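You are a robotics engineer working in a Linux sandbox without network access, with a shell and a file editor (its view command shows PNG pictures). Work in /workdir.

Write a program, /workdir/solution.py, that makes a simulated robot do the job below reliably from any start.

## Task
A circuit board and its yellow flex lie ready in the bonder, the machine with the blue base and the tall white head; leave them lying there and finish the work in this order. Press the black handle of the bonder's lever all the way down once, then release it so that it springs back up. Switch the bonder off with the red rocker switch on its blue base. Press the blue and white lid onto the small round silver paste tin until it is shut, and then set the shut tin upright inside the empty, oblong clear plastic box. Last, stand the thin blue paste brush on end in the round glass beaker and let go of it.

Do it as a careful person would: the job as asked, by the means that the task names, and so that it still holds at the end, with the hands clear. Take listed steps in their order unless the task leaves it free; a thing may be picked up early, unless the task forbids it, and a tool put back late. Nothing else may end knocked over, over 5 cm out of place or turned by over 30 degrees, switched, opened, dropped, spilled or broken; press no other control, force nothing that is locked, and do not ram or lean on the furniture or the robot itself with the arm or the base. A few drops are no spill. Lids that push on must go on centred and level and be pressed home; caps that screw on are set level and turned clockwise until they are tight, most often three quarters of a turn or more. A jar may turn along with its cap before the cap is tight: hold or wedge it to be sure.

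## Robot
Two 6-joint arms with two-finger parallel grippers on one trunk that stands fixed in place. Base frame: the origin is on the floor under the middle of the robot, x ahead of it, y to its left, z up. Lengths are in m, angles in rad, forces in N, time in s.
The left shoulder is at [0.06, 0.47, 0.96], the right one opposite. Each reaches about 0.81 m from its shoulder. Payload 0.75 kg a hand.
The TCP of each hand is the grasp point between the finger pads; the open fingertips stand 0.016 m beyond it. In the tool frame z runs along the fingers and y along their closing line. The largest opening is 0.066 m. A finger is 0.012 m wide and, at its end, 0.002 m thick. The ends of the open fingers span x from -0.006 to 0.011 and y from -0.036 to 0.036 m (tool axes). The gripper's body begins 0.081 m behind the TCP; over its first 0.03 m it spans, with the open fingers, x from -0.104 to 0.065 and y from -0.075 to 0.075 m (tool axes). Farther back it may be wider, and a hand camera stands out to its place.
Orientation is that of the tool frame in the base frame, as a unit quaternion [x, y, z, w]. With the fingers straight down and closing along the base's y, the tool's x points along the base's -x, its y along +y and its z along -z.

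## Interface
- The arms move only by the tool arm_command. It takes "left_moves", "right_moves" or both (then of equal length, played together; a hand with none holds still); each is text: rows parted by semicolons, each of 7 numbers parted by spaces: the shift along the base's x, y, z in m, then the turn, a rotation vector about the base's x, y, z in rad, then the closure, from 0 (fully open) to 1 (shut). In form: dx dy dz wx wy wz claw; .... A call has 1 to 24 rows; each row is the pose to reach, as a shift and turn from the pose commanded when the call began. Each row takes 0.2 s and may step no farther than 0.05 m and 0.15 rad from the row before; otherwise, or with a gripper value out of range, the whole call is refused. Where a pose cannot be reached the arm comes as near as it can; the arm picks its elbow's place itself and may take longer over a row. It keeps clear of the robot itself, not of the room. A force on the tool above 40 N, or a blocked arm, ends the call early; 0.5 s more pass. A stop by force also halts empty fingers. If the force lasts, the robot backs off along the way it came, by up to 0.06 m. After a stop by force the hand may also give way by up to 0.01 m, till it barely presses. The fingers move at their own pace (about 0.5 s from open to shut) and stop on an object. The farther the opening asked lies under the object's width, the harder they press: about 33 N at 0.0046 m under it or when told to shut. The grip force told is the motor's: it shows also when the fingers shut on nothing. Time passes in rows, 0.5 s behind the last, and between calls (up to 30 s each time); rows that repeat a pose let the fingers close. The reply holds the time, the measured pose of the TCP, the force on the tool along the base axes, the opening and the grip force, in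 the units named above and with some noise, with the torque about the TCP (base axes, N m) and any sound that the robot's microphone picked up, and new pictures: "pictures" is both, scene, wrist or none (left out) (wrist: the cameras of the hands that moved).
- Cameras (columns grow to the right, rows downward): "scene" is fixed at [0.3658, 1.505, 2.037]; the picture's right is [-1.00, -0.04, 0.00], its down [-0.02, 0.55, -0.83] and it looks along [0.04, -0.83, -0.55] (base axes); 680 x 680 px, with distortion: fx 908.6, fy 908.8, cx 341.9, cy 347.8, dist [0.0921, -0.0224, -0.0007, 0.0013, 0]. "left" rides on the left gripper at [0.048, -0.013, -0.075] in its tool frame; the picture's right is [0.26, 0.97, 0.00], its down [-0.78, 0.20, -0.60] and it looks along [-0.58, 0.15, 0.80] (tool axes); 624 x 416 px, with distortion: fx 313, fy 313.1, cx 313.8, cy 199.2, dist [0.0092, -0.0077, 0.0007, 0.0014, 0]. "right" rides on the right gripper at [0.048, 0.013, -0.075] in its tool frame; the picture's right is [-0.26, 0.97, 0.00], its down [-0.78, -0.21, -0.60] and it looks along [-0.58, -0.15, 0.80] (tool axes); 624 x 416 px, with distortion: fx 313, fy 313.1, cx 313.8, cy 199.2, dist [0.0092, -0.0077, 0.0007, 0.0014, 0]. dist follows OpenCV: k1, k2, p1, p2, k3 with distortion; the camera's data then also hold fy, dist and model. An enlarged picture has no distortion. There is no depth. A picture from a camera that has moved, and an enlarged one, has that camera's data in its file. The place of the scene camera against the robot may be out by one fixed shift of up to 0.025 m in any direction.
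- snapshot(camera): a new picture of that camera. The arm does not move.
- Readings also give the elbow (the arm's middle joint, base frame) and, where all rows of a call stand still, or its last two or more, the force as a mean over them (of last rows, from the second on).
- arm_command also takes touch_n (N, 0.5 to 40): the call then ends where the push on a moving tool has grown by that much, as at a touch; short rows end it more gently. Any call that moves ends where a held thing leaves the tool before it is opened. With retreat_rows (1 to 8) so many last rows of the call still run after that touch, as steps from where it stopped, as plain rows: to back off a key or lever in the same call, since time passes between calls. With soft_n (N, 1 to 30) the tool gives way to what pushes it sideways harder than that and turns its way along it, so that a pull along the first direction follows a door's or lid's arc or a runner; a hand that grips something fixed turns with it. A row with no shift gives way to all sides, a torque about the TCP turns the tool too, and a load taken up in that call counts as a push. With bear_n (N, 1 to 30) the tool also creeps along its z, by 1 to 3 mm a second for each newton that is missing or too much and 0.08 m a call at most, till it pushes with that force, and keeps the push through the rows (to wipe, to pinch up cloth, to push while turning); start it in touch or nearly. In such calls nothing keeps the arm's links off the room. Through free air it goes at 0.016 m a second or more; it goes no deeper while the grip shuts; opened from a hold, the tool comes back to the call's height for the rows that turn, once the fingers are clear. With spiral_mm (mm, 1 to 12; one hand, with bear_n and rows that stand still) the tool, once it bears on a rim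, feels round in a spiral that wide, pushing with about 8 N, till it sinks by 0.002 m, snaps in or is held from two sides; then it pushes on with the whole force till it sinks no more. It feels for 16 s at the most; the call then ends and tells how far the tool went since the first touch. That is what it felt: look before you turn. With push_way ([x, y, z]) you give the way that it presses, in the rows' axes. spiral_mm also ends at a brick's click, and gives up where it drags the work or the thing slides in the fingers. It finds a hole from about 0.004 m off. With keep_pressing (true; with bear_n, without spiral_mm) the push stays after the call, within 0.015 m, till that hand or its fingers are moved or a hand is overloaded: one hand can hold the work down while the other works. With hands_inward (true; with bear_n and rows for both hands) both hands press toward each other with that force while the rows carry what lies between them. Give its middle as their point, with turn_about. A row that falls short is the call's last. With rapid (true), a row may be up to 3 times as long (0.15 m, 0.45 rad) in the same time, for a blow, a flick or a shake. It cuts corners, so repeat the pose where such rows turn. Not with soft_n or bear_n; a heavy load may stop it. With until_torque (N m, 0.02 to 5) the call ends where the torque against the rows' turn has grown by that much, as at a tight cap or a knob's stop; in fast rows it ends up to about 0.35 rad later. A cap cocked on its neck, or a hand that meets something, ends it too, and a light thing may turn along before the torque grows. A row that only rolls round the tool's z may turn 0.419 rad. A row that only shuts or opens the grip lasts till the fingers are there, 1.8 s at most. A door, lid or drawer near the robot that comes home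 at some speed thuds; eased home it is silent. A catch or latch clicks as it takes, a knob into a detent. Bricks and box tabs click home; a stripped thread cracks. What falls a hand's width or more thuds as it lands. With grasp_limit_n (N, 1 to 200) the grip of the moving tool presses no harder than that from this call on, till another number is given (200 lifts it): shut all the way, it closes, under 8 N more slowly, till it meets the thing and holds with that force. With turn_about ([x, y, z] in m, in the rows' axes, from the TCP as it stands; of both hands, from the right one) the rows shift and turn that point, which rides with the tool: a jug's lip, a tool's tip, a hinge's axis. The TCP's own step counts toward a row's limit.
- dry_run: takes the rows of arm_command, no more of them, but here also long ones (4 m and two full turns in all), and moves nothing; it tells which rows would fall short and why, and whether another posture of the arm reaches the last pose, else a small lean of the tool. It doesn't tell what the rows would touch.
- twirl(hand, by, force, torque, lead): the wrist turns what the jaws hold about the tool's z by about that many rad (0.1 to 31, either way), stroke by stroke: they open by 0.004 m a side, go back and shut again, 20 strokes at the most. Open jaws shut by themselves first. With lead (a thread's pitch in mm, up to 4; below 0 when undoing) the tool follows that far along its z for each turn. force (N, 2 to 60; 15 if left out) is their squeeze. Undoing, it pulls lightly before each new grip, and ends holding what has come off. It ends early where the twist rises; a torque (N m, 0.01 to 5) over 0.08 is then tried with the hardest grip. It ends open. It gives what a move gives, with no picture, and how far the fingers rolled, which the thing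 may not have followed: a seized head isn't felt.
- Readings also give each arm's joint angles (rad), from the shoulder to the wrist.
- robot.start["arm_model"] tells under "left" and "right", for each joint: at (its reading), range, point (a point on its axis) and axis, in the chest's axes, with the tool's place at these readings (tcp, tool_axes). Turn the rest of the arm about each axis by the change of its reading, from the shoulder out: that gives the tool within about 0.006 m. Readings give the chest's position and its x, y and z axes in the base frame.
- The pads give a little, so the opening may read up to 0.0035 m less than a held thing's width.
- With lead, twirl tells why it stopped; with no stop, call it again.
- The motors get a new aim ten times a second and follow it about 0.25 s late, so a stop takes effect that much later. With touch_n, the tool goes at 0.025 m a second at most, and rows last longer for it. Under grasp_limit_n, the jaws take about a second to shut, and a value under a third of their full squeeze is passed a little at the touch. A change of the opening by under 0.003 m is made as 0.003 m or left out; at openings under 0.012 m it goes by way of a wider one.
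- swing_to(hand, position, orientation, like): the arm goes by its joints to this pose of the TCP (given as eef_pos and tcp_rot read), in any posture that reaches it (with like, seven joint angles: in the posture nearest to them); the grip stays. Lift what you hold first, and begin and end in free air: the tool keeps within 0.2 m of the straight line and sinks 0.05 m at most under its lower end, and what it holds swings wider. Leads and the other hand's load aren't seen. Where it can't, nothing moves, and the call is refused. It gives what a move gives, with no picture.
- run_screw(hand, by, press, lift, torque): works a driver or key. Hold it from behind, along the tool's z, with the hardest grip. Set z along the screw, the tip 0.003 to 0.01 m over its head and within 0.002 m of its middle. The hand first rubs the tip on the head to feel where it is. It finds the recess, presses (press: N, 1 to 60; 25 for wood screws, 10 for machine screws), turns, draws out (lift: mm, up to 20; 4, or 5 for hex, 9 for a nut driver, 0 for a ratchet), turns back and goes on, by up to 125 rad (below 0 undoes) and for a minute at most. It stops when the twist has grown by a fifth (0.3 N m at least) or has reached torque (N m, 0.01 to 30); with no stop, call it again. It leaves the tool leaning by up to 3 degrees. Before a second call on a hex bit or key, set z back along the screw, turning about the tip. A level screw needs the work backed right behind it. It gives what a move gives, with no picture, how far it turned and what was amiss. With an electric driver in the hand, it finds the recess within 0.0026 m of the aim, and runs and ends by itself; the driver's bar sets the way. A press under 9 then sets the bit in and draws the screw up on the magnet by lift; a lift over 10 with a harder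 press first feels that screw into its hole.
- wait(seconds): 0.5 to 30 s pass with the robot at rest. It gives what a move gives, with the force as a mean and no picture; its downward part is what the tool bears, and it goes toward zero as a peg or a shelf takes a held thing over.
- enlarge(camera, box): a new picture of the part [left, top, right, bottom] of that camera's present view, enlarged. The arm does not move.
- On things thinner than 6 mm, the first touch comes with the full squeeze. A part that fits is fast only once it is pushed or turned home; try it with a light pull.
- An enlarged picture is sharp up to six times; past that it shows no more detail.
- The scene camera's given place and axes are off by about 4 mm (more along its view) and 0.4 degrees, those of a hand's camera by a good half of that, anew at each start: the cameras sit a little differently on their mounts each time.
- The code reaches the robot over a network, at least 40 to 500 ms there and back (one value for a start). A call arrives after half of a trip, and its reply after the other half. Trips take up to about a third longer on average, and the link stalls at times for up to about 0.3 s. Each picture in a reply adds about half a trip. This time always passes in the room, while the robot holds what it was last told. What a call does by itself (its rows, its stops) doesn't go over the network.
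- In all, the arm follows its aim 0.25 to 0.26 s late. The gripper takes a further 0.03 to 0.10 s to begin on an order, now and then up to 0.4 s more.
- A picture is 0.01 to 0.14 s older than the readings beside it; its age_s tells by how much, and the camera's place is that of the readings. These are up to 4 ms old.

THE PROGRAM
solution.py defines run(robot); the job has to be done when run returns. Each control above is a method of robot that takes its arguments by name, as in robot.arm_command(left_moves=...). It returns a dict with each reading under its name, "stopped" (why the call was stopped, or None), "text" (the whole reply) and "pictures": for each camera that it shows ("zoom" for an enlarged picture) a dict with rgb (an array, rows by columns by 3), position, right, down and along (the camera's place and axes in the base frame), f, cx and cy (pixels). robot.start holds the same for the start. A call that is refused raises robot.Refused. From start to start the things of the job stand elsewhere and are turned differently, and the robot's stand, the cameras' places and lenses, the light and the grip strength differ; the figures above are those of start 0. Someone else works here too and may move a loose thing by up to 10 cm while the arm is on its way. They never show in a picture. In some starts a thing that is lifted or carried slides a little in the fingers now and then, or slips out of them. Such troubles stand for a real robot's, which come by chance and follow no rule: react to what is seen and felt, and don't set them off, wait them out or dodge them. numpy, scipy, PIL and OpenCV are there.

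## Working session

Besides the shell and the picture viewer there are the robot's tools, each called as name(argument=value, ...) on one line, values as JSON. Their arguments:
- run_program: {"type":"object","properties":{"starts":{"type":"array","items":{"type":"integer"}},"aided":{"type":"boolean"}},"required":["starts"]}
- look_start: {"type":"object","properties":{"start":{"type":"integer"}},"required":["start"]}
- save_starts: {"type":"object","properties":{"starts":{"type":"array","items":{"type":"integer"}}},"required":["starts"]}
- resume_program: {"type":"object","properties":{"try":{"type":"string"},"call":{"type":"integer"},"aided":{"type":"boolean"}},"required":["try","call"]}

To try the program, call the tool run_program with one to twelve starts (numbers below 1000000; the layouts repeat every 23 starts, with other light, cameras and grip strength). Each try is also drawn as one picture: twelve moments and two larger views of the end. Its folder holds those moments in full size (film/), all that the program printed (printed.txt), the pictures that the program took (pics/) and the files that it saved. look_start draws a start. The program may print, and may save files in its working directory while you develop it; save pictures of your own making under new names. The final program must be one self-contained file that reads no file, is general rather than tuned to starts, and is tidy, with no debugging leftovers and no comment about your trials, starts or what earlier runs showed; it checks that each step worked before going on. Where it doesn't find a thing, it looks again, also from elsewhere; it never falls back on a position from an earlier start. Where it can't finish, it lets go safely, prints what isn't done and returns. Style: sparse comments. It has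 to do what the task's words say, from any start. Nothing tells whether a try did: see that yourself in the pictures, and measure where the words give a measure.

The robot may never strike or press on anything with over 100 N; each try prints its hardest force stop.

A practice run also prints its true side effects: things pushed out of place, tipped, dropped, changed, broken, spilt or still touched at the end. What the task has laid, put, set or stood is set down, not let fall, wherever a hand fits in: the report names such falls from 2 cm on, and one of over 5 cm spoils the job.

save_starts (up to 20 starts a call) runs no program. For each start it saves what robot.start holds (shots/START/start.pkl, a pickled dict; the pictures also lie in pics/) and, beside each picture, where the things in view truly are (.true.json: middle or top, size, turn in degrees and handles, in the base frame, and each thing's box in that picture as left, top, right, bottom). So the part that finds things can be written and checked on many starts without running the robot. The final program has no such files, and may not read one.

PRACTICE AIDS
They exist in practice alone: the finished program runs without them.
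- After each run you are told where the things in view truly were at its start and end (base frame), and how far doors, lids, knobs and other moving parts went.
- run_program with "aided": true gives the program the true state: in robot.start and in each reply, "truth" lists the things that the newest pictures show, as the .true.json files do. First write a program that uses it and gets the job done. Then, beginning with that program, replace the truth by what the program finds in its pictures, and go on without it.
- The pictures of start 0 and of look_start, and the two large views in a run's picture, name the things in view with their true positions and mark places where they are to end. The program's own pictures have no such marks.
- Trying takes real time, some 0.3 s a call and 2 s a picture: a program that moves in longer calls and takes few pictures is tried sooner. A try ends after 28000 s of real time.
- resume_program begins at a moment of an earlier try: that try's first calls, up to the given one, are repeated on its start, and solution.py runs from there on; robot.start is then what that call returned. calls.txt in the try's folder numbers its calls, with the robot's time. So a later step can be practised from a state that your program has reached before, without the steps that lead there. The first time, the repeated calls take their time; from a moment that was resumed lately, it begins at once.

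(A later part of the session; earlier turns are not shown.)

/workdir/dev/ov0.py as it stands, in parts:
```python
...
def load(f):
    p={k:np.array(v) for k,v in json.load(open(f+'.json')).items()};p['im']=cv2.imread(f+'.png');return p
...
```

```bash
cd /workdir && cat parts/00_head.py parts/05_sizes.py parts/10_view.py parts/20_kin.py
```

```text
"""Work the bonder, shut and box the paste tin, and stand the brush in the beaker."""
import functools
import itertools

import cv2
import numpy as np
from scipy import ndimage
from scipy.optimize import least_squares
from scipy.spatial.transform import Rotation

X, Y, Z = np.eye(3)
FINGERS_DOWN = np.diag([-1.0, 1.0, -1.0])


def unit(v):
    v = np.asarray(v, float)
    return v / np.linalg.norm(v, axis=-1, keepdims=True)


def norm(v):
    return np.linalg.norm(v, axis=-1)


def rot(vector):
    return cv2.Rodrigues(np.asarray(vector, float))[0]


def rotvec(matrix):
    return Rotation.from_matrix(matrix).as_rotvec()


def heading(angle):
    return np.array([np.cos(angle), np.sin(angle), 0.0])


def bearing(v):
    return np.arctan2(v[1], v[0])


def wrap(angle, period=2 * np.pi):
    return (angle + period / 2) % period - period / 2


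def attitude(yaw, lean, roll=0.0):
    """Tool axes with the fingers leaning from straight down toward the heading yaw."""
    return rot(Z * yaw) @ rot(-Y * lean) @ FINGERS_DOWN @ rot(Z * roll)


# ---------------------------------------------------------------- sizes of the things

LID_RADIUS, LID_HEIGHT, LABEL_RADIUS = 0.028, 0.009, 0.02305
TIN_RADIUS, TIN_HEIGHT, SHUT_HEIGHT = 0.0246, 0.016, 0.018
BOX_HALF, BOX_HEIGHT, BOX_FLOOR = np.array([0.081, 0.045]), 0.061, 0.003
BEAKER_RADIUS, BEAKER_HEIGHT, BEAKER_FLOOR = 0.035, 0.095, 0.005
BRUSH_LENGTH, BRUSH_RADIUS = 0.225, 0.0045

# The bonder's parts, from its switch: x toward its back, y to the left, z up.
SWITCH_HEIGHT, BASE_FRONT = 0.056, -0.03
HANDLE, HANDLE_RADIUS = np.array([-0.045, -0.293, 0.339]), 0.015
PIVOT, LEVER_TRAVEL = np.array([0.105, -0.258, 0.234]), np.radians(62)


# ---------------------------------------------------------------- pictures

def blur(image, sigma):
    return cv2.GaussianBlur(np.asarray(image, np.float32), (0, 0), sigma)


def sample(image, pixels):
    grid = np.clip(pixels, -1e4, 1e4).astype(np.float32)
    values = cv2.remap(image, grid.reshape(len(grid), -1, 2), None, cv2.INTER_LINEAR,
                       borderMode=cv2.BORDER_REPLICATE)
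    return values.reshape(pixels.shape[:-1] + image.shape[2:])


def camera_axes(picture):
    u, _, vt = np.linalg.svd(np.array([picture[k] for k in ("right", "down", "along")], float).T)
    return u @ vt


class View:
    """A picture with the place of its camera and a mask of what the robot itself hides."""

    def __init__(self, picture, position, axes):
        self.rgb = np.asarray(picture["rgb"], np.float32)
        self.position, self.axes = np.array(position, float), axes
        self.size = np.array(self.rgb.shape[1::-1])
        self.focal = np.array([picture["f"], picture.get("fy", picture["f"])], float)
        self.middle = np.array([picture["cx"], picture["cy"]], float)
        self.dist = np.array(picture.get("dist", np.zeros(5)), float)
        self.free = np.zeros(self.rgb.shape[:2], np.float32)
        self.free[2:-2, 2:-2] = 1

    def distortion(self, n):
        k1, k2, p1, p2, k3 = self.dist
        x, y = n[..., 0], n[..., 1]
        r2 = np.minimum(x * x + y * y, 3)
        return n * (r2 * (k1 + r2 * (k2 + r2 * k3)))[..., None] + np.stack(
            [2 * p1 * x * y + p2 * (r2 + 2 * x * x), 2 * p2 * x * y + p1 * (r2 + 2 * y * y)], axis=-1)

    def pixels(self, points):
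        v = (points - self.position) @ self.axes
        n = v[..., :2] / np.maximum(v[..., 2:], 0.004)
        return (n + self.distortion(n) if self.dist.any() else n) * self.focal + self.middle

    def rays(self, pixels):
        n = seen = (pixels - self.middle) / self.focal
        for _ in range(4):
            n = seen - self.distortion(n)
        return unit(n @ self.axes[:, :2].T + self.axes[:, 2])

    def on_plane(self, pixels, point, normal=Z):
        rays = self.rays(pixels)
        return self.position + rays * ((point - self.position) @ normal / (rays @ normal))[..., None]

    def scale(self, point):
        """Pixels per metre at that point."""
        return self.focal[0] / max((point - self.position) @ self.axes[:, 2], 0.01)

    def hide(self, points, margin=0):
        hull = cv2.convexHull(np.clip(self.pixels(points), -2e4, 2e4).astype(np.int32))
        cv2.fillConvexPoly(self.free, hull, 0)
        cv2.polylines(self.free, [hull], True, 0, 1 + 2 * int(margin))

    def shows(self, points):
        return sample(self.free, self.pixels(points)) > 0.5

    def frame(self, points):
        """A box of the picture's shape that holds the points with some room to spare."""
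        pixels = np.clip(self.pixels(points), 0, self.size)
        size = self.size * np.clip(((np.ptp(pixels, axis=0) * 1.15 + 24) / self.size).max(), 1 / 6, 1)
        corner = np.clip((pixels.min(axis=0) + pixels.max(axis=0) - size) / 2, 0, self.size - size)
        return [int(value) for value in np.r_[corner, corner + size]]

    def chroma(self, first, second, sigma=1.0):
        """Logarithm of the ratio of two colour channels, which shadows change little."""
        return np.log((blur(self.rgb[..., first], sigma) + 4) / (blur(self.rgb[..., second], sigma) + 4))


def falling_edge(profiles, step):
    width = max(1.0 / step, 1.0)
    return -ndimage.gaussian_filter1d(profiles, width, order=1, axis=1) * width * 2.5


def fit_outline(view, image, outline, guess, spread, reaches, least, response=falling_edge):
    """Fit outline(x) -> (points, tangents), bright on its left, to the image.

    Gives x, the share of the outline that was confirmed and the share that is in view.
    """
    x, confirmed, visible = np.array(guess, float), 0.0, 0.0
    for reach in reaches:
        points, tangents = outline(x)
        pixels = view.pixels(points)
        normals = unit(view.pixels(points + 1e-4 * tangents) - pixels + 1e-12)[:, ::-1] * [-1, 1]
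        steps = np.linspace(-reach, reach, 61)
        grid = pixels[:, None] + steps[:, None] * normals[:, None]
        strength = response(sample(image, grid), reach / 30) * (sample(view.free, grid) > 0.5)
        visible = view.shows(points).mean()
        used = (strength.max(axis=1) > least) & view.shows(points)
        if used.sum() < 8:
            return x, 0.0, visible
        edges = (pixels + steps[strength.argmax(axis=1), None] * normals)[used]
        slack = max(reach / 8, 0.5)

        def misses(y):
            return np.sum((view.pixels(outline(y)[0][used]) - edges) * normals[used], axis=1) / slack

        def residuals(y):
            m = misses(y)
            return np.r_[np.sign(m) * np.sqrt(np.log1p(m * m)), (y - guess) / spread]

        x = least_squares(residuals, x, x_scale=spread, max_nfev=15, xtol=1e-5, ftol=1e-4).x
        confirmed = np.sum(np.abs(misses(x)) < 2.5) / len(points)
    return x, confirmed, visible


# ---------------------------------------------------------------- arm geometry

UPPER_ARM, FOREARM, HAND_LENGTH, ELBOW_OFFSET, FINGERTIP = 0.3059, 0.3, 0.1997, 0.196, 0.016


@functools.cache
def hand_balls(opening, camera_y):
    """Balls (x, y, z, radius) in the tool frame that cover the hand; the fingertips come last."""
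    balls = [(0.054, camera_y * 1.1, -0.083, 0.015), (0, 0, -0.125, 0.036), (0, 0, -0.16, 0.036)]
    balls += [(x, y, z, 0.022) for x, z in ((-0.05, -0.12), (-0.075, -0.12), (-0.1, -0.112))
              for y in (-0.014, 0.014)]
    balls += [(x, y, -0.088, 0.017) for x in (-0.02, 0.0, 0.02) for y in (-0.025, 0, 0.025)]
    for side in (-1, 1):
        balls += [(x, side * 0.05, -0.085, 0.015) for x in (-0.01, 0.01)]
        for z, spread, radius in ((-0.008, 0.008, 0.006), (-0.022, 0.01, 0.009),
                                  (-0.038, 0.012, 0.013), (-0.058, 0.012, 0.02)):
            balls += [(0.003 + x, side * (opening / 2 + radius), z, radius) for x in (-spread, spread)]
    return np.array(balls + [(0.0045, side * (opening / 2 + 0.002), 0.009, 0.006) for side in (-1, 1)])


class Linkage:
    """Kinematics of one arm: base yaw, shoulder, elbow, forearm roll, wrist pitch, wrist roll."""

    def __init__(self, model, chest):
        self.shoulder = np.array(chest) + model["point"][1]
        self.low, self.high = np.delete(np.array(model["range"]), 2, axis=0).T
        mirror = np.sign(model["axis"][0][2])
        self.signs = np.array([mirror, 1, 1, mirror, 1, mirror])

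    def solve(self, p, axes, near=None):
        """Joint angles for a tool pose, or None where it is out of reach."""
        wrist = p - HAND_LENGTH * axes[:, 2]
        d = wrist - self.shoulder
        span = norm(d)
        if not 0.12 < span < UPPER_ARM + FOREARM - 0.003:
            return None
        yaw = bearing(d)
        upper = np.arccos(d[2] / span) - np.arccos(
            (UPPER_ARM ** 2 + span ** 2 - FOREARM ** 2) / (2 * UPPER_ARM * span))
        bend = np.arccos((span ** 2 - UPPER_ARM ** 2 - FOREARM ** 2) / (2 * UPPER_ARM * FOREARM))
        m = (rot(Z * yaw) @ rot(Y * (upper + bend))).T @ axes
        q = np.array([yaw, upper - ELBOW_OFFSET, bend + ELBOW_OFFSET, np.arctan2(m[1, 2], m[0, 2]),
                      np.arccos(np.clip(m[2, 2], -1, 1)), np.arctan2(m[2, 1], -m[2, 0])])
        if near is not None:
            flipped = q * [1, 1, 1, 1, -1, 1] + [0, 0, 0, np.pi, 0, np.pi]
            q = near + min(wrap(q - near), wrap(flipped - near), key=norm)
        if np.any(q < self.low + 0.03) or np.any(q > self.high - 0.03):
            return None
        return q

    def pose(self, q):
        """Tool position and axes, elbow and wrist at the joint angles q."""
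        upper = q[1] + ELBOW_OFFSET
        elbow = self.shoulder + UPPER_ARM * (np.sin(upper) * heading(q[0]) + np.cos(upper) * Z)
        forearm = rot(Z * q[0]) @ rot(Y * (q[1] + q[2]))
        wrist = elbow + FOREARM * forearm[:, 2]
        axes = forearm @ rot(Z * q[3]) @ rot(Y * q[4]) @ rot(Z * q[5])
        return wrist + HAND_LENGTH * axes[:, 2], axes, elbow, wrist

    def jacobian(self, q, point=(0, 0, 0)):
        """Shift of a point of the tool for a turn of each joint."""
        places = [p + axes @ point for p, axes, _, _ in map(self.pose, [q, *(q + 1e-5 * np.eye(6))])]
        return (np.array(places[1:]) - places[0]).T / 1e-5


def block(centre, yaw, half):
    axes = rot(Z * yaw)

    def distance(points):
        d = np.abs((points - centre) @ axes) - half
        return norm(np.maximum(d, 0)) + np.minimum(d.max(axis=1), 0)
    return distance


def rod(a, b, radius):
    def distance(points):
        t = np.clip((points - a) @ (b - a) / ((b - a) @ (b - a)), 0, 1)
        return norm(points - a - t[:, None] * (b - a)) - radius
    return distance


def post(foot, radius, height):
    def distance(points):
        d = np.c_[norm((points - foot)[:, :2]) - radius, points[:, 2] - foot[2] - height]
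        return norm(np.maximum(d, 0)) + np.minimum(d.max(axis=1), 0)
    return distance
```

```bash
cd /workdir && cat parts/30_hand.py
```

```text
# ---------------------------------------------------------------- one arm and its camera

OPEN = 0.066
PAD = np.array([0.0045, 0.0, 0.0])
FINGER = np.array([[0.0203, 0.0237, -0.04], [0.0092, -0.0004, 0.0154],
                   [-0.0007, -0.0007, 0.0147], [-0.0194, 0.0042, -0.04]])
KNUCKLE = np.array([[x, y, z] for x in (0.031, -0.025) for y in (0, 0.028) for z in (-0.036, -0.065)])
NO_LOAD = np.zeros((0, 4))
STIFFNESS = np.array([250.0, 145.0, 250.0, 80.0, 60.0, 15.0])


class Trouble(Exception):
    """A move or a step did not go as meant."""


class Hand:
    """An arm with its gripper and camera. Poses are true ones, as far as the calibration knows."""

    def __init__(self, robot, side):
        start = robot.start
        self.robot, self.side = robot, side
        self.told = Linkage(start["arm_model"][side], start["chest position"])
        self.arm = Linkage(start["arm_model"][side], start["chest position"])
        self.offsets = np.zeros(6)
        self.learnt_lag = np.zeros((2, 6))
        self.claw, self.load = 0.0, NO_LOAD
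        self.read(start)
        self.home = self.angles
        self.aim = self.told.pose(self.angles + 0.3 * self.lag(self.angles, np.zeros(6)))[:2]
        axes = Rotation.from_quat(start[side + "_tcp_rot"]).as_matrix()
        picture = start["pictures"][side]
        self.told_lens = axes.T @ (picture["position"] - np.array(start[side + "_eef_pos"]))
        self.lens, self.lens_axes = self.told_lens, axes.T @ camera_axes(picture)

    @property
    def q(self):
        return self.angles + self.offsets

    @property
    def p(self):
        return self.arm.pose(self.q)[0]

    @property
    def axes(self):
        return self.arm.pose(self.q)[1]

    def read(self, reply):
        angles = np.delete(reply[self.side + "_joint angles"], 2) * self.told.signs
        miss = reply[self.side + "_eef_pos"] - self.told.pose(angles)[0]
        jacobian = self.told.jacobian(angles)
        self.angles = angles + jacobian.T @ np.linalg.solve(jacobian @ jacobian.T + 1e-3 * np.eye(3), miss)
        self.opening = reply[self.side + "_opening"]
        self.force = np.array(reply.get(self.side + "_mean force", reply[self.side + "_contact_force"]))

    def lag(self, angles, way):
        """How far the command must lie off a joint that rests (0) or moves either way (-1, 1)."""
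        _, _, elbow, wrist = self.told.pose(angles)
        reach, forearm = norm((wrist - self.told.shoulder)[:2]), norm((wrist - elbow)[:2])
        sag = np.array([0, -0.034 * reach, -0.023 * forearm, 0, 0, 0])
        friction = np.array([0.002, 0.008 + 0.02 * reach, 0.009, 0.002, 0.003, 0.003])
        back, forth = self.learnt_lag
        return sag + way * friction + (back + forth) / 2 + way * (forth - back) / 2

    def send(self, path, **options):
        """Command a list of joint readings, cut into rows. Tells whether it ran to its end."""
        poses = [self.aim]
        for angles in path:
            (p0, axes0), (p1, axes1) = poses[-1], self.told.pose(angles)[:2]
            turn = rotvec(axes1 @ axes0.T)
            count = int(max(norm(p1 - p0) / 0.048, norm(turn) / 0.145)) + 1
            poses += [(p0 + (p1 - p0) * k / count, rot(turn * k / count) @ axes0) for k in range(1, count + 1)]
        for first in range(1, len(poses), 24):
            if not self.send_poses(poses[first:first + 24], **options):
                return False
        return True

    def send_poses(self, poses, **options):
        rows = [np.r_[p - self.aim[0], rotvec(axes @ self.aim[1].T), self.claw] for p, axes in poses]
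        text = ";".join(" ".join(f"{value:.6f}" for value in row) for row in rows)
        reply = self.robot.arm_command(**{self.side + "_moves": text}, **options)
        self.read(reply)
        self.aim = poses[-1]
        if reply["stopped"]:
            torque = self.told.jacobian(self.angles, -HAND_LENGTH * Z).T @ self.force
            self.aim = self.told.pose(self.angles + self.lag(self.angles, np.zeros(6)) - torque / STIFFNESS)[:2]
        return not reply["stopped"]

    def follow(self, path, free=True):
        """Move through joint angles, leading each joint by its friction, and come to rest."""
        last, way, commands = self.angles, np.zeros(6), []
        for angles in np.array(path) - self.offsets:
            moved = np.abs(angles - last) > 0.001
            way, last = np.where(moved, np.sign(angles - last), way), np.where(moved, angles, last)
            commands.append(angles + self.lag(angles, way))
        if not self.send(commands + commands[-1:] * 2 + [angles + self.lag(angles, 0 * way)]):
            raise Trouble(f"the {self.side} arm was stopped by a force")
        if free:
            short = 0.6 * np.clip(angles - self.angles, -0.02, 0.02)
            self.learnt_lag += np.array([way < 0, way > 0]) * short * 0.7 + short * 0.3
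            self.learnt_lag = np.clip(self.learnt_lag, -0.04, 0.04)

    def solve(self, p, axes):
        q = self.arm.solve(p, axes, self.q)
        if q is None:
            raise Trouble(f"a pose is out of the {self.side} arm's reach")
        return q

    def line(self, p, axes, step=0.012, free=True):
        p0, axes0 = self.p, self.axes
        turn = rotvec(axes @ axes0.T)
        count = int(max(norm(p - p0) / step, norm(turn) / 0.1)) + 1
        self.follow([self.solve(p0 + (p - p0) * t, rot(turn * t) @ axes0)
                     for t in np.arange(1, count + 1) / count], free)

    def settle(self, p, axes, within=0.001, step=0.012):
        for _ in range(7):
            if norm((self.p - p) * [1, 1, 0.6]) < within and norm(rotvec(self.axes @ axes.T)) < 0.015:
                return
            self.line(p, axes, step)

    def grip(self, opening, **options):
        self.claw = float(np.clip(1 - opening / OPEN, 0, 1))
        if not self.send_poses([self.aim] * 3, **options):
            raise Trouble(f"the {self.side} fingers were stopped by a force")

    def push(self, q, forces, point, **options):
        """Command the strain at which the posture q bears with each of the forces in turn."""
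        angles = q - self.offsets
        rest, jacobian = angles + self.lag(angles, np.zeros(6)), self.arm.jacobian(q, point)
        return self.send([rest + jacobian.T @ force / STIFFNESS for force in forces], **options)

    def picture_angles(self, picture):
        axes = camera_axes(picture) @ self.lens_axes.T
        angles = self.told.solve(picture["position"] - axes @ self.told_lens, axes, self.angles)
        return self.angles if angles is None else angles

    def sight(self, picture=None, opening=None):
        """The camera's view in the tool frame, with the fingers and the load masked."""
        view = View(picture or self.robot.start["pictures"][self.side], self.lens, self.lens_axes)
        spread, margin = Y * (self.opening if opening is None else opening) / 2, 0.0012 * view.scale(PAD)
        for part, side in itertools.product((FINGER, KNUCKLE), (-1, 1)):
            view.hide((part + spread) * [1, side, 1], margin)
        if len(self.load):
            view.hide(np.vstack([self.load[:, :3] + self.load[:, 3:] * way for way in (X, Y, Z, -X, -Y, -Z)]), margin)
        return view

    def view(self, picture, opening=None):
        p, axes = self.arm.pose(self.picture_angles(picture) + self.offsets)[:2]
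        view = self.sight(picture, opening)
        view.position, view.axes = p + axes @ self.lens, axes @ self.lens_axes
        return view

    def snapshot(self):
        return self.robot.snapshot(camera=self.side)["pictures"][self.side]

    def look(self, points=None):
        """A new view, enlarged about the points if any are given."""
        if points is None:
            return self.view(self.snapshot())
        box = self.sight().frame((points - self.p) @ self.axes)
        return self.view(self.robot.enlarge(camera=self.side, box=box)["pictures"]["zoom"])

    def calibrate_lens(self, pictures):
        """Place the camera against the open fingers by their outline."""
        points, tangents = [], []
        for side in (-1, 1):
            corners = (FINGER + Y * OPEN / 2) * [1, side, 1]
            for a, b, span in zip(corners, corners[1:], ((0.35, 0.95, 20), (0.2, 0.8, 10), (0.05, 0.8, 20))):
                points += [a + t * (b - a) for t in np.linspace(*span)]
                tangents += [side * unit(b - a)] * span[2]
        points, tangents, shifts = np.array(points), np.array(tangents), []
        for picture in pictures:
            view = View(picture, self.told_lens, self.lens_axes)
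            x, confirmed, _ = fit_outline(
                view, -np.sqrt(blur(view.rgb[..., 1], 0.7) + 25), lambda y: (points @ rot(y[3:]).T + y[:3], tangents),
                np.zeros(6), np.repeat([0.002, 0.003], 3), (22, 9, 4), 0.4)
            if confirmed > 0.75:
                shifts.append(x[:3] + np.cross(x[3:], FINGERTIP * Z))
        if shifts:
            self.lens = self.told_lens - np.median(shifts, axis=0)

    def calibrate_joints(self, pictures):
        """Find the joints' reading offsets from how the room moves between the pictures."""
        angles = np.array([self.picture_angles(picture) for picture in pictures])
        first, second, first_rays, second_rays = matched_rays([self.view(p, OPEN) for p in pictures])
        spread = np.r_[0.001, 0.008, 0.012, 0.05, 0.05, 0.05, np.full(angles.size, 0.0006)]

        def residuals(x, slack):
            poses = [self.told.pose(a) for a in angles + x[:6] + x[6:].reshape(-1, 6)]
            places = np.array([p + axes @ self.lens for p, axes, _, _ in poses])
            turns = np.array([axes @ self.lens_axes for _, axes, _, _ in poses])
            a = np.einsum("nij,nj->ni", turns[first], first_rays)
            b = np.einsum("nij,nj->ni", turns[second], second_rays)
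            base = places[second] - places[first]
            na, nb = np.cross(base, a), np.cross(base, b)
            miss = np.sum(na * b, axis=1) / np.hypot(norm(na), norm(nb)) / slack
            return np.r_[np.sign(miss) * np.sqrt(np.log1p(miss ** 2)), x / spread]

        x = np.zeros(len(spread))
        for slack in (0.02, 0.005, 0.0015):
            fit = least_squares(residuals, x, args=(slack,), x_scale=spread, max_nfev=12)
            x = fit.x
        agreeing = np.sum(np.abs(fit.fun[:len(first)]) < 1)
        self.offsets = x[:6]
        drift = self.told.pose(self.home + self.offsets)[0] - self.told.pose(self.home)[0]
        self.arm.shoulder = self.told.shoulder - drift
        return agreeing


def matched_rays(views):
    """Pairs of rays (camera axes) on which two of the views see the same feature."""
    sift, matcher, features = cv2.SIFT_create(600, contrastThreshold=0.015), cv2.BFMatcher(), []
    for view in views:
        mask = cv2.erode(view.free.astype(np.uint8), np.ones((11, 11), np.uint8))
        keys, marks = sift.detectAndCompute(view.rgb.mean(axis=2).astype(np.uint8), mask)
        sharp = [i for i, key in enumerate(keys) if key.size < 12]
        pixels = np.array([keys[i].pt for i in sharp]).reshape(-1, 2) - 0.25
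        features.append((view.rays(pixels) @ view.axes, marks[sharp] if len(sharp) > 8 else None))
    pairs = []
    for i, j in itertools.combinations(range(len(views)), 2):
        (rays_i, marks_i), (rays_j, marks_j) = features[i], features[j]
        if marks_i is None or marks_j is None or norm(views[i].position - views[j].position) < 0.02:
            continue
        base = unit(views[j].position - views[i].position)
        for best, other in matcher.knnMatch(marks_i, marks_j, k=2):
            a, b = rays_i[best.queryIdx], rays_j[best.trainIdx]
            if best.distance < 0.7 * other.distance and abs(
                    np.linalg.det([base, views[i].axes @ a, views[j].axes @ b])) < 0.1:
                pairs.append((i, j, a, b))
    if len(pairs) < 30:
        raise Trouble("a hand camera sees too little to be calibrated")
    return map(np.array, zip(*pairs))
```

```bash
cd /workdir && cat parts/40_find.py parts/50_room.py
```

```text
# ---------------------------------------------------------------- finding things

CELL, BORDER = 0.002, 50
FIELD = np.array([[-0.29, -1.02], [0.03, 0.2]])
RIM_HEIGHT = {"lid": LID_HEIGHT, "tin": TIN_HEIGHT, "box": BOX_HEIGHT - 0.001,
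              "beaker": BEAKER_HEIGHT - 0.001, "brush": BRUSH_RADIUS}


def circle(radius, count=72):
    angles = np.arange(count) * 2 * np.pi / count
    outward = np.c_[np.cos(angles), np.sin(angles), np.zeros(count)]
    return radius * outward, np.cross(Z, outward)


def box_rim(count=96):
    corner = 0.019
    ring = circle(corner, 400)[0] @ rot(Z * 0.001)
    ring += np.sign(ring) * np.r_[BOX_HALF - 0.0025 - corner, 0]
    ring = np.vstack([ring, ring[:1]])
    run = np.r_[0, np.cumsum(norm(np.diff(ring, axis=0)))]
    points = np.array([np.interp(np.arange(count) * run[-1] / count, run, column) for column in ring.T]).T
    return points, unit(np.roll(points, -1, axis=0) - np.roll(points, 1, axis=0))


# The brush's x runs from its middle toward the bristles; the handle is blue up to the ferrule.
OUTLINES = {"lid": circle(LABEL_RADIUS), "tin": circle(TIN_RADIUS), "beaker": circle(BEAKER_RADIUS - 0.001),
            "box": box_rim(), "brush": (np.outer(np.linspace(-0.11, 0.11, 45), X), np.tile(X, (45, 1)))}


def outline_of(name, place, yaw=0.0):
    return place + RIM_HEIGHT[name] * Z + OUTLINES[name][0] @ rot(Z * yaw).T


def feature(view, name):
    """An image in which the thing's face, rim or handle is bright."""
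    if name in ("lid", "brush"):
        return view.chroma(2, 1, 0.7) * (1 if name == "brush" else -1)
    if name == "tin":
        return view.chroma(0, 1)
    return np.log(blur(view.rgb[..., 0], 0.7) + 8) if name == "box" else -np.log(blur(view.rgb[..., 1], 0.6) + 8)


def votes(plan, seen, points, tangents, gap, contrast, ridge):
    """For each turn in points and each cell, how much of the outline shows there as a ridge or a step."""
    def shifted(image, offset):
        return cv2.warpAffine(image, np.c_[np.eye(2), -offset[1::-1] / CELL], image.shape[::-1])

    responses = []
    for outward in circle(gap, 24)[0][:12 if ridge else 24]:
        inner, outer = shifted(plan, -outward), shifted(plan, outward)
        rise = plan - np.maximum(inner, outer) if ridge else inner - outer
        response = np.clip(rise / contrast - 0.2, 0, 1) * shifted(seen, outward) * shifted(seen, -outward)
        responses.append((cv2.dilate(response, np.ones((3, 3))) * 3 + response) / 4 if ridge else response)
    rows, columns = np.array(plan.shape) - 2 * BORDER
    totals = np.zeros((len(points), rows, columns), np.float32)
    for total, spots, ways in zip(totals, points, tangents):
        bins = np.round(np.arctan2(-ways[:, 0], ways[:, 1]) * 12 / np.pi).astype(int) % len(responses)
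        for (i, j), k in zip(np.round(spots[:, :2] / CELL).astype(int) + BORDER, bins):
            total += responses[k][i:i + rows, j:j + columns]
    return totals / len(points[0])


def candidates(view, name, room, height=None):
    """The likeliest (score, place, yaw) of a loose thing on the free strip of the bench."""
    height = room.height if height is None else height
    xs, ys = (low + (np.arange(2 * (round((high - low) / CELL) + 2 * BORDER)) / 2 - BORDER - 0.25) * CELL
              for low, high in FIELD.T)
    grid = room.on_bonder(np.stack(np.meshgrid(xs, ys, [0], indexing="ij"), axis=-1)[:, :, 0])
    grid[..., 2] = height + RIM_HEIGHT[name]
    pixels = view.pixels(grid)

    def from_above(image):
        return cv2.resize(sample(image, pixels), None, fx=0.5, fy=0.5, interpolation=cv2.INTER_AREA)

    def tally(kind):
        points, tangents = (part[::2] for part in OUTLINES[kind])
        points = points * 0.72 if kind == "brush" else points
        gap, contrast = {"lid": (0.0025, 0.3), "tin": (0.004, 0.2), "box": (0.0055, 0.06),
                         "beaker": (0.0035, 0.12), "brush": (0.011, 0.25)}[kind]
        turns = [rot(Z * yaw).T for yaw in yaws]
        return votes(from_above(feature(view, kind)), from_above(view.free), [points @ t for t in turns],
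                     [tangents @ t for t in turns], gap, contrast, ridge=kind not in ("lid", "tin"))

    yaws = np.arange(48) * np.pi / 48 if name in ("box", "brush") else np.zeros(1)
    scores = tally(name)
    best = scores.max(axis=0)
    if name == "tin":
        best -= np.maximum(cv2.dilate(tally("lid")[0], np.ones((7, 7))) - 0.25, 0) * 2
    found = []
    for _ in range(3):
        i, j = np.unravel_index(blur(best, 0.8).argmax(), best.shape)
        place = room.on_bonder(np.r_[FIELD[0] + CELL * np.array([i, j]), 0])
        found.append((best[i, j], np.r_[place[:2], height], room.yaw + yaws[scores[:, i, j].argmax()]))
        cv2.circle(best, (int(j), int(i)), 20 if name in ("box", "brush") else 10, -1, -1)
    return [entry for entry in found if entry[0] > 0.25]


def ridge_response(width):
    def response(profiles, step):
        smooth = ndimage.gaussian_filter1d(profiles, max(0.3 * width, 0.7) / step, axis=1)
        k = int(np.clip(1.2 * width / step, 2, 28))
        padded = np.pad(smooth, ((0, 0), (k, k)), mode="edge")
        return smooth - np.maximum(padded[:, :-2 * k], padded[:, 2 * k:])
    return response


def fit_rim(view, name, place, yaw=0.0, up=Z, lean=1e-4, slack=0.006):
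    """Fit a thing's rim or label near a guess. Gives place, yaw, up and the shares confirmed and in view."""
    points, tangents = OUTLINES[name]
    frame = rot(np.cross(Z, up) * np.arccos(min(up[2], 1)) / max(norm(up[:2]), 1e-9)) @ rot(Z * yaw)
    centre = place + RIM_HEIGHT[name] * up

    def outline(x):
        turn = (rot(x[3:]) @ frame).T
        return centre + x[:3] + points @ turn, tangents @ turn

    scale = view.scale(centre)
    image, least, response, width = feature(view, name), 0.05, falling_edge, 0.0
    if name == "lid":
        red = blur(view.rgb[..., 0], 0.7)
        image, least = red / max(np.percentile(sample(red, view.pixels(centre + 0.7 * points @ frame.T)), 70), 20), 0.12
        image = np.dstack([image, view.chroma(2, 1, 0.7)])

        def response(profiles, step):
            return np.minimum(falling_edge(profiles[..., 0], step), 4 * falling_edge(-profiles[..., 1], step))
    elif name != "tin":
        width = (0.004 if name == "box" else 0.0018) * scale
        least, response = 0.02 if name == "box" else 0.06, ridge_response(width)
    reaches = [max(slack * scale * part, floor) + 1.2 * width for part, floor in ((1, 5), (0.45, 4), (0.12, 3))]
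    spread = np.array([0.01, 0.01, 0.01, lean, lean, 0.1 if name == "box" else 1e-4])
    x, confirmed, visible = fit_outline(view, image, outline, np.zeros(6), spread, reaches, least, response)
    up = rot(x[3:]) @ up
    return centre + x[:3] - RIM_HEIGHT[name] * up, yaw + x[5], up, confirmed, visible


def switch_spots(view):
    """Pixels of red patches that are set in blue, the clearest first."""
    red, blue = view.chroma(0, 1), view.chroma(2, 0) - 2 * np.maximum(0.22 - view.chroma(2, 1), 0)
    mask = ((red > 0.5) & (view.chroma(1, 2) < 0.35) & (view.rgb[..., 0] > 45)).astype(np.uint8)
    _, _, stats, centres = cv2.connectedComponentsWithStats(cv2.morphologyEx(mask, cv2.MORPH_CLOSE, np.ones((5, 5))))
    spots = []
    for area, centre in zip(stats[1:, 4], centres[1:]):
        around = centre + circle(1.25 * np.sqrt(area) + 2, 24)[0][:, :2]
        share = np.mean((sample(blue, around) > 0.5) & (sample(view.free, around) > 0.5))
        if area >= 20 and share > 0.5:
            spots.append((share, centre, sample(view.free, around).min() > 0.5))
    return [spot[1:] for spot in sorted(spots, key=lambda spot: -spot[0])]


def bonder_yaw(views, switch):
    """The turn at which the blue front of the base lies against the green bench."""
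    yaws, along = np.radians(np.arange(-90, 90, 0.5)), np.linspace(-0.41, 0.03, 45)
    strips = np.array([np.c_[np.full(45, BASE_FRONT + x), along, np.full(45, z)]
                       for x, z in ((0.008, -0.006), (0.03, -0.006), (0.052, -0.006), (-0.012, -0.056))])
    scores = np.zeros(len(yaws))
    for view in views:
        blue = np.clip((np.minimum(view.chroma(2, 1), view.chroma(1, 0)) - 0.15) / 0.15, 0, 1) * view.free
        points = switch + np.array([strips @ rot(Z * yaw).T for yaw in yaws])
        scores += sample(blue, view.pixels(points)).sum(axis=2) @ [1, 1, 1, -1]
    return yaws[ndimage.gaussian_filter1d(scores, 2).argmax()]


def nearest_point(origins, rays):
    """The point that best meets all the rays, stray ones aside."""
    across = np.eye(3) - rays[:, :, None] * rays[:, None]
    weights = np.ones(len(rays))
    for _ in range(8):
        weighted = across * weights[:, None, None]
        point = np.linalg.solve(weighted.sum(axis=0), np.einsum("nij,nj->i", weighted, origins))
        weights = 1 / (1 + (norm(np.einsum("nij,nj->ni", across, point - origins)) / 0.002) ** 2)
    return point


# ---------------------------------------------------------------- free space

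class Room:
    """What is known of the bench, and moves that keep clear of it."""

    def __init__(self, hands):
        self.hands = hands
        self.switch, self.yaw = None, 0.0
        self.things = {}

    @property
    def height(self):
        return self.switch[2] - SWITCH_HEIGHT

    def on_bonder(self, point):
        return self.switch + np.asarray(point) @ rot(Z * self.yaw).T

    def obstacles(self, hand, without=()):
        def fixed(low, high):
            return block(self.on_bonder(np.add(low, high) / 2), self.yaw, np.subtract(high, low) / 2)

        knob = HANDLE + Y * (PIVOT - HANDLE)
        shapes = {
            "base": [fixed((BASE_FRONT, -0.43, -0.06), (0.25, 0.05, 0.0))],
            "handle": [rod(self.on_bonder(HANDLE - 0.04 * Y), self.on_bonder(knob), HANDLE_RADIUS + 0.002)],
            "machines": [rod(self.on_bonder(knob), self.on_bonder(PIVOT), 0.008),
                         fixed((0.035, -0.43, -0.06), (0.25, 0.05, 0.015)),
                         fixed((0.038, -0.25, 0.18), (0.25, -0.13, 0.305)),
                         fixed((0.065, -0.27, 0.0), (0.25, -0.14, 0.26)),
                         fixed((0.0, -0.9, -0.06), (0.25, -0.43, -0.005)),
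                         fixed((-0.025, -1.3, -0.06), (0.25, -0.9, 0.03)),
                         fixed((0.12, -0.9, -0.06), (0.25, -0.43, 0.16)),
                         fixed((0.01, 0.1, -0.06), (0.25, 0.32, 0.36)),
                         fixed((0.1, -1.4, 0.42), (0.4, 0.4, 0.7))],
            "stand": [block(hand.told.shoulder * [0, 0, 1] - 0.25 * Z, 0, np.array([0.2, 0.65, 0.125]))]}
        for name, (place, yaw) in self.things.items():
            shapes[name] = [{
                "lid": lambda: post(place, LID_RADIUS, LID_HEIGHT),
                "tin": lambda: post(place, LID_RADIUS, SHUT_HEIGHT),
                "beaker": lambda: post(place, BEAKER_RADIUS + 0.004, BEAKER_HEIGHT),
                "box": lambda: block(place, yaw, np.r_[BOX_HALF, BOX_HEIGHT]),
                "brush": lambda: rod(*(place + np.outer([-0.5, 0.5], heading(yaw)) * BRUSH_LENGTH), 0.009),
            }[name]()]
        for other in self.hands:
            shapes["stand"].append(post(other.arm.shoulder, 0.06, 0.03))
            if other is not hand:
                p, axes, elbow, wrist = other.arm.pose(other.q)
                shapes["other arm"] = [rod(other.arm.shoulder, elbow, 0.06), rod(elbow, wrist, 0.06), rod(wrist, p, 0.07),
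                                       rod(wrist, p + axes @ [-0.1, 0, -0.11], 0.05)]
        return [shape for name, group in shapes.items() if name not in without for shape in group]

    def clearance(self, hand, q, shapes, opening=OPEN, working=False):
        """Least gap between the arm and the shapes. At work the fingertips and the load may be on the bench."""
        p, axes, elbow, wrist = hand.arm.pose(q)
        balls = np.vstack([hand_balls(opening, hand.told_lens[1]), NO_LOAD if working else hand.load])
        points = np.vstack([np.linspace(elbow, wrist, 8), p + balls[:, :3] @ axes.T])
        radii = np.r_[np.full(8, 0.045), balls[:, 3]]
        over_bench = points[:, 2] - radii - self.height
        fingers = np.r_[np.zeros(8, bool), balls[:, 2] > -0.03]
        bracket = np.r_[np.zeros(8, bool), balls[:, 0] < -0.06] & ~fingers
        gaps = [(over_bench[~fingers] if working else over_bench).min(),
                2 * (rod(elbow, wrist, 0.022)(points[bracket]) - radii[bracket]).min(),
                (rod(hand.arm.shoulder, elbow, 0.04)(points[8:]) - radii[8:]).min()]
        return min(gaps + [(shape(points) - radii).min() for shape in shapes])

    def posture(self, hand, p, axes):
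        """Joint angles for a pose that stay off the limits, the full stretch and the straight wrist."""
        q = hand.arm.solve(p, axes)
        if q is None or q[4] < 0.3 or q[2] < ELBOW_OFFSET + 0.42:
            return None
        angles = q - hand.offsets
        return q if min((angles - hand.arm.low).min(), (hand.arm.high - angles).min()) > 0.12 else None

    def route(self, hand, goal, without=()):
        shapes, start = self.obstacles(hand, without), hand.q
        opening = round(hand.opening, 2)

        def gap(q):
            return self.clearance(hand, q, shapes, opening)

        ends = [(hand.arm.pose(q)[0], gap(q) - 0.003) for q in (start, goal)]

        def clear(a, b):
            for q in np.linspace(a, b, int(np.abs((b - a) * [3, 3, 2, 1, 1, 1]).max() / 0.1) + 2):
                p = hand.arm.pose(q)[0]
                if gap(q) < min(0.03, *(least + 0.1 * norm(p - end) for end, least in ends)):
                    return False
            return True

        def escapes(q):
            p, axes = hand.arm.pose(q)[:2]
            found = [self.posture(hand, p + up * Z - back * heading(q[0]), axes)
                     for up, back in ((0.05, 0.02), (0.1, 0.04), (0.03, 0.09), (0.1, 0.12), (0.17, 0.1))]
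            found += [np.r_[q[0], -0.3, 1.75, wrist] for wrist in (q[3:], (0, 1.5, q[5]), (0, 1.5, 0))]
            return [q] + [via for via in found if via is not None and clear(q, via)]

        if clear(start, goal):
            return [start, goal]
        ways = [[start, a, b, goal] for a, b in itertools.product(escapes(start), escapes(goal))]
        for way in sorted(ways, key=lambda w: norm(np.diff(w, axis=0)).sum()):
            if clear(way[1], way[2]):
                return way
        raise Trouble(f"the {hand.side} arm finds no clear way")

    def travel(self, hand, goal, without=()):
        way, path = self.route(hand, goal, without), []
        for a, b in zip(way, way[1:]):
            poses = [hand.arm.pose(q) for q in np.linspace(a, b, 9)]
            rows = max(max(norm(t[0] - s[0]) / 0.032, norm(rotvec(t[1] @ s[1].T)) / 0.125)
                       for s, t in zip(poses, poses[1:]))
            path += list(np.linspace(a, b, int(max(8 * rows, np.abs(b - a).max() / 0.15)) + 2)[1:]) + [b]
        hand.follow(path)

    def rate(self, hand, poses, shapes, opening=OPEN):
        """How well the arm can work at all of the poses; below 0 it can't."""
        worst = np.inf
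        for p, axes in poses:
            q = self.posture(hand, p, axes)
            gap = -1 if q is None else self.clearance(hand, q, shapes, opening, working=True)
            if gap < 0.003:
                return -1
            worst = min(worst, min(gap / 0.025, 1) + min(q[2] - ELBOW_OFFSET, 0.8) + 0.4 * min(q[4], 0.7)
                        + 0.05 * (6 - abs(q[3]) - abs(q[5])))
        return worst

    def viewpoint(self, hand, points, distance, leans=(0.0, 0.25, 0.5), toward=None):
        """A posture near the present one from which the hand's camera sees the points from about that far."""
        sight, shapes, middle = hand.sight(), self.obstacles(hand), points.mean(axis=0)
        spots = np.array(list(itertools.product((0.2, 0.35, 0.5, 0.65, 0.8), (0.1, 0.2, 0.3, 0.5)))) * sight.size
        offsets = np.vstack([sight.position + sight.rays(spots) * distance * k for k in (1, 1.25, 1.6)])
        radial, options = bearing(middle - hand.arm.shoulder), []
        toward = hand.q if toward is None else toward
        for axes in [hand.arm.pose(toward)[1]] + [attitude(radial + turn, lean) for lean in leans
                                                  for turn in np.arange(-4, 5) * 0.4]:
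            places = middle - offsets @ axes.T
            shares = sight.shows((points - places[:, None]) @ axes).mean(axis=1)
            for p, offset, share in zip(places, offsets, shares):
                q = self.posture(hand, p, axes) if share > max(0.4, shares.max() - 0.25) else None
                if q is not None:
                    options.append((3 * (1 - share) + 0.5 * norm(offset - sight.position) / distance
                                    + 0.3 * norm((q - toward) * [2, 2, 1, 1, 1, 1]), q))
        for _, q in sorted(options, key=lambda option: option[0]):
            if self.clearance(hand, q, shapes, round(hand.opening, 2)) > min(0.035, distance / 8):
                return q
        raise Trouble(f"the {hand.side} camera finds no place to look from")
```

```bash
cd /workdir && cat dev/build.sh dev/rec.py dev/util.py dev/tour.py dev/exp4.py dev/t_scene.py
```

```text
cd /workdir; cat parts/[0-5]*.py dev/rec.py "$@" > solution.py; python3 -c "import solution"


class Recorder:
    def __init__(self, robot):
        import pickle
        self.robot, self.start, self.Refused, self.n = robot, robot.start, robot.Refused, 0
        self.f = open('log.pkl', 'wb')
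        self.dump('start', {}, robot.start)

    def dump(self, name, kw, r):
        import pickle
        r = {k: v for k, v in r.items() if k != 'pictures'} | {'pictures': {c: {k: v for k, v in p.items() if k != 'rgb'} for c, p in r['pictures'].items()}}
        pickle.dump((self.n, name, kw, r), self.f); self.f.flush()

    def note(self, **kw):
        self.dump('note', kw, {'pictures': {}})

    def __getattr__(self, name):
        def call(**kw):
            self.n += 1
            r = getattr(self.robot, name)(**kw)
            self.dump(name, kw, r)
            return r
        return call
import pickle,cv2,numpy as np,glob,os,sys,json
from mont import mont
np.set_printoptions(precision=2,suppress=True,linewidth=200)
def log(d):
    out=[]
    with open(d+'/log.pkl','rb') as f:
        while True:
            try: out.append(pickle.load(f))
            except Exception: break
    nums=sorted({int(os.path.basename(f).split('_')[0]) for f in glob.glob(d+'/pics/*.png')})
    k=0
    for n,name,kw,r in out:
        if r['pictures']:
            for c,p in r['pictures'].items(): p['file']=f'{d}/pics/{nums[k]:03d}_{c}.png' if k<len(nums) else None
            k+=1
    return out
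def pic(r,cam=None):
    p=dict(r['pictures'][cam or list(r['pictures'])[0]])
    p['rgb']=cv2.imread(p['file'])[...,::-1].copy();return p

TOUR=[(0.0,-0.10,-0.08,0,0),(0.02,0.0,-0.12,0.1,0.2),(-0.05,-0.07,-0.02,-0.5,0.1),(0.02,0.06,-0.05,0.0,-0.1),(0.02,-0.12,-0.10,0.5,0),(0.01,-0.2,-0.11,-0.2,0.1),(0.02,-0.3,-0.12,-0.1,0),(0.03,-0.38,-0.12,-0.4,0.25)]
def tour(h):
    pics=[h.robot.start['pictures'][h.side]];m=1 if h.side=='left' else -1;p0=h.p
    for x,y,z,yaw,lean in TOUR:
        h.line(p0+[x,y*m,z],attitude(yaw*m,lean),.03);pics.append(h.snapshot())
    h.calibrate_lens(pics);n=h.calibrate_joints(pics)
    return p0
def ring(c,r,n=24):
    a=np.arange(n)*2*np.pi/n;return c+r*np.c_[np.cos(a),np.sin(a),0*a]
def run(robot):
    robot=Recorder(robot)
    T={t['name']:t for t in robot.start['truth']}
    l,r=Hand(robot,'left'),Hand(robot,'right');room=Room([l,r]);room.switch=np.array(T['bonder heater switch']['centre'])
    for n,k in (('tin','bonding paste tin'),('box','lidded parts box'),('brush','paste brush'),('beaker','lab beaker')):
        room.things[n]=(np.r_[T[k]['centre'][:2],.85],np.radians(T[k]['yaw']))
    room.things['lid']=(room.on_bonder([-.065,-.48,-.056]),0)
    robot.note(things=room.things,switch=room.switch)
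    p=robot.start['pictures']['scene'];sv=View(p,p['position'],camera_axes(p))
    for y in (-.7,-.45,-.15):
        robot.enlarge(camera='scene',box=sv.frame(room.on_bonder(list(itertools.product((-.27,0),(y-.17,y+.17),(-.056,.04))))))
    def look(h,name,pts):
        for P in (None,pts):
            v=h.look(P);robot.note(view=name,position=v.position,axes=v.axes,free=np.packbits(v.free>0))
    tour(l)
    hp=room.on_bonder(HANDLE);pv=room.on_bonder(PIVOT+Y*(HANDLE-PIVOT))
    pts=np.array([hp+a*Y*.05+b*Z*.02 for a in(-1,1) for b in (-1,1)])
    R=attitude(-.15,np.pi/2-.2)
    def tcp(t):
        return pv+rot(-Y*t)@(hp-pv)+Z*.015-Y*.008-R@np.array([.018-.003*t,0,-.028+.015*t])
    room.travel(l,room.viewpoint(l,pts,.18,leans=(.6,.9,1.2),toward=room.posture(l,tcp(0)-X*.1,R)));look(l,'handle',pts)
    l.grip(0)
    room.travel(l,room.posture(l,tcp(0)+Z*.025-X*.06,R));l.settle(tcp(0)+Z*.015,R,.002);l.look()
    for t in np.r_[np.arange(0,1.3,.1),np.arange(1.1,-.3,-.2)]:
        tt=np.clip(t,0,1.08);q=l.solve(tcp(tt)-Z*.18*(t-tt),R);ok=l.push(q,[-Z*8]*2,np.array([.015,0,-.02]))
        robot.note(lever=t,ok=ok,err=l.p-tcp(tt),force=l.force)
        if abs(t-1.2)<.01: l.look();robot.snapshot(camera='scene')
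    l.line(tcp(0)+Z*.025-X*.09,R)
    l.grip(OPEN)
    pts=ring(room.switch,.025);R=attitude(0,.15);tip=room.switch+[-.008,0,.004]-R@(PAD+Z*.016)
    room.travel(l,room.posture(l,tip-R@Z*.05,R));look(l,'switch',pts);l.grip(0);l.settle(tip+Z*.01,R);l.line(tip-Z*.002,R,free=False);q=l.q
    for F in (3,6,9,12):
        ok=l.push(q,[-Z*F]*3,Z*.016);robot.note(lever=F,ok=ok,err=l.p-tip,force=l.force)
    l.line(tip-R@Z*.05,R);l.grip(OPEN);look(l,'switch',pts)
    for h,n,rad,z,d in ((l,'box',.07,.06,.22),(l,'tin',.035,.016,.16),(l,'lid',.035,.01,.16),(r,'brush',.06,0,.2),(r,'beaker',.045,.095,.17)):
        if n=='brush': room.travel(l,l.home+l.offsets);tour(r)
        pts=ring(room.things[n][0]+Z*z,rad)
        room.travel(h,room.viewpoint(h,pts,d));look(h,n,pts)
import glob,time
exec(''.join(open(f).read() for f in sorted(glob.glob('parts/[0-5]*.py'))))
from util import *
N={'tin':'bonding paste tin','box':'lidded parts box','brush':'paste brush','beaker':'lab beaker'}
for s in sorted(int(x) for x in os.listdir('shots'))[int(sys.argv[1]):int(sys.argv[2])]:
    T={t['name']:t for t in json.load(open(f'shots/{s}/pics/000_scene.true.json'))['things']}
    d=pickle.load(open(f'shots/{s}/start.pkl','rb'));p=d['pictures']['scene'];v=View(p,p['position'],camera_axes(p))
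    sw=np.array(T['bonder heater switch']['centre']);sp=switch_spots(v);room=Room([]);room.switch=sw
    p=d['pictures']['left'];vl=View(p,p['position'],camera_axes(p));sl=switch_spots(vl)
    out=f'{s} L{len(sl)} S{len(sp)}'
    if sp:
        e=v.on_plane(sp[0][0],sw);out+=' %2.0f y%4.1f'%(norm(e-sw)*1000,np.degrees(bonder_yaw([v],e)));v.position+=sw-e
    t0=time.time()
    for n in ['lid','tin','box','brush','beaker']:
        true=np.array(T[N[n]]['centre'][:2]) if n in N else sw[:2]+[-.065,-.48]
        if n=='brush': true=true-heading(np.radians(T[N[n]]['yaw']))[:2]*.028
        c=candidates(v,n,room)
        out+=f' | {n[:3]} '+' '.join(('%.2f'%a)[1:]+('*' if norm(b[:2]-true)<.025 else '') if a<1 else '1*' for a,b,_ in c[:2])+('' if c and norm(c[0][1][:2]-true)<.025 else ' !!')
    print(out)
print(time.time()-t0)
```

View /workdir/start0/pics/000_scene.png

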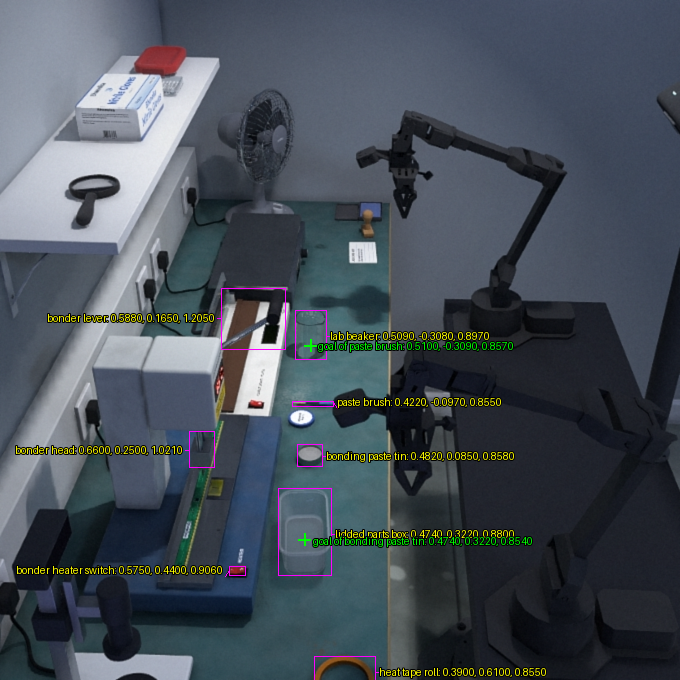

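```bash
cd /workdir && cat dev/mont.py; ls runs/007_start1 runs/007_start1/pics | head -80; python3 -c "
import json
for t in json.load(open('shots/1/pics/000_scene.true.json'))['things']: print(t)
"
```

```text
import cv2,numpy as np,sys
def mont(ims,cols,out='view/a.png',w=None):
    ims=[cv2.imread(i) if isinstance(i,str) else i for i in ims]
    ims=[cv2.cvtColor(i,cv2.COLOR_GRAY2BGR) if i.ndim==2 else i for i in ims]
    if w: ims=[cv2.resize(i,(w,int(i.shape[0]*w/i.shape[1])),interpolation=cv2.INTER_AREA) for i in ims]
    H=max(i.shape[0] for i in ims);W=max(i.shape[1] for i in ims)
    rows=(len(ims)+cols-1)//cols
    o=np.zeros((rows*H,cols*W,3),np.uint8)
    for k,i in enumerate(ims): o[k//cols*H:k//cols*H+i.shape[0],k%cols*W:k%cols*W+i.shape[1]]=i
    cv2.imwrite(out,o)
if __name__=='__main__':
    mont(sys.argv[3:],int(sys.argv[1]),w=int(sys.argv[2]) or None)
runs/007_start1:
calls.txt
film
film.png
log.pkl
pics
printed.txt
solution.py

runs/007_start1/pics:
000_left.json
000_left.png
000_right.json
000_right.png
000_scene.json
000_scene.png
001_zoom.json
001_zoom.png
002_zoom.json
002_zoom.png
003_zoom.json
003_zoom.png
005_left.json
005_left.png
008_left.json
008_left.png
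011_left.json
011_left.png
013_left.json
013_left.png
016_left.json
016_left.png
018_left.json
018_left.png
021_left.json
021_left.png
023_left.json
023_left.png
026_left.json
026_left.png
027_zoom.json
027_zoom.png
036_left.json
036_left.png
053_left.json
053_left.png
054_scene.json
054_scene.png
069_left.json
069_left.png
070_zoom.json
070_zoom.png
088_left.json
088_left.png
089_zoom.json
089_zoom.png
092_left.json
092_left.png
093_zoom.json
093_zoom.png
095_left.json
095_left.png
096_zoom.json
096_zoom.png
099_left.json
099_left.png
100_zoom.json
100_zoom.png
105_right.json
105_right.png
108_right.json
108_right.png
110_right.json
110_right.png
112_right.json
112_right.png
115_right.json
115_right.png
117_right.json
117_right.png
{'name': 'bonder lever', 'centre': [0.638, 0.165, 1.205], 'handles': [[0.58, 0.147, 1.245]], 'moves': 'turns', 'axis': [0.0, -1.0, 0.0], 'pivot': [0.73, 0.182, 1.14], 'now': -0.0, 'shut_open': [0.0, 62.0], 'box': [154, 312, 236, 398]}
{'name': 'bonder heater switch', 'centre': [0.625, 0.44, 0.906], 'handles': [[0.626, 0.44, 0.908]], 'moves': 'turns', 'axis': [0.0, 1.0, 0.0], 'pivot': [0.625, 0.44, 0.904], 'now': 9.0, 'shut_open': [-9.0, 9.0], 'box': [214, 622, 230, 635]}
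{'name': 'bonding paste tin', 'centre': [0.465, 0.136, 0.858], 'size': [0.05, 0.05, 0.016], 'yaw': 163.0, 'tilt': 0, 'foot_top_z': [0.85, 0.866], 'box': [307, 431, 335, 460]}
{'name': 'chip box', 'top': [0.472, 0.286, 0.854], 'size': [0.13, 0.058], 'yaw': -118.0}
{'name': 'paste brush', 'centre': [0.425, -0.083, 0.855], 'size': [0.225, 0.009, 0.01], 'yaw': 65.0, 'tilt': 0, 'foot_top_z': [0.85, 0.86], 'box': [314, 302, 356, 390]}
{'name': 'lab beaker', 'centre': [0.45, -0.282, 0.897], 'size': [0.075, 0.071, 0.095], 'yaw': 64.0, 'tilt': 0, 'foot_top_z': [0.85, 0.945], 'box': [300, 226, 335, 281]}
{'name': 'heat tape roll', 'centre': [0.44, 0.61, 0.855], 'size': [0.092, 0.092, 0.01], 'yaw': -90.0, 'tilt': 0, 'foot_top_z': [0.85, 0.86]}
{'name': 'lidded parts box', 'centre': [0.472, 0.286, 0.88], 'size': [0.162, 0.09, 0.061], 'yaw': -118.0, 'tilt': 0, 'foot_top_z': [0.85, 0.911], 'box': [278, 469, 360, 573]}
{'name': 'clear tape roll', 'centre': [0.44, 0.73, 0.856], 'size': [0.092, 0.092, 0.012], 'yaw': -90.0, 'tilt': 0, 'foot_top_z': [0.85, 0.862]}
{'name': 'curled end of the flex', 'centre': [0.562, 0.651, 0.851], 'moves': 'turns', 'axis': [-0.09, -1.0, 0.0], 'pivot': [0.569, 0.651, 0.85], 'now': 1.3, 'shut_open': [0.0, 80.0]}
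{'name': 'test button', 'centre': [0.656, -0.425, 0.894], 'handles': [[0.656, -0.425, 0.898]], 'moves': 'slides', 'axis': [0.0, 0.0, -1.0], 'now': -0.0, 'shut_open': [0.0, 0.003], 'box': [219, 205, 227, 213]}
{'name': 'middle of the flex', 'centre': [0.575, 0.65, 0.85], 'moves': 'turns', 'axis': [-0.09, -1.0, 0.0], 'pivot': [0.582, 0.649, 0.85], 'now': 0.0, 'shut_open': [0.0, 80.0]}
```

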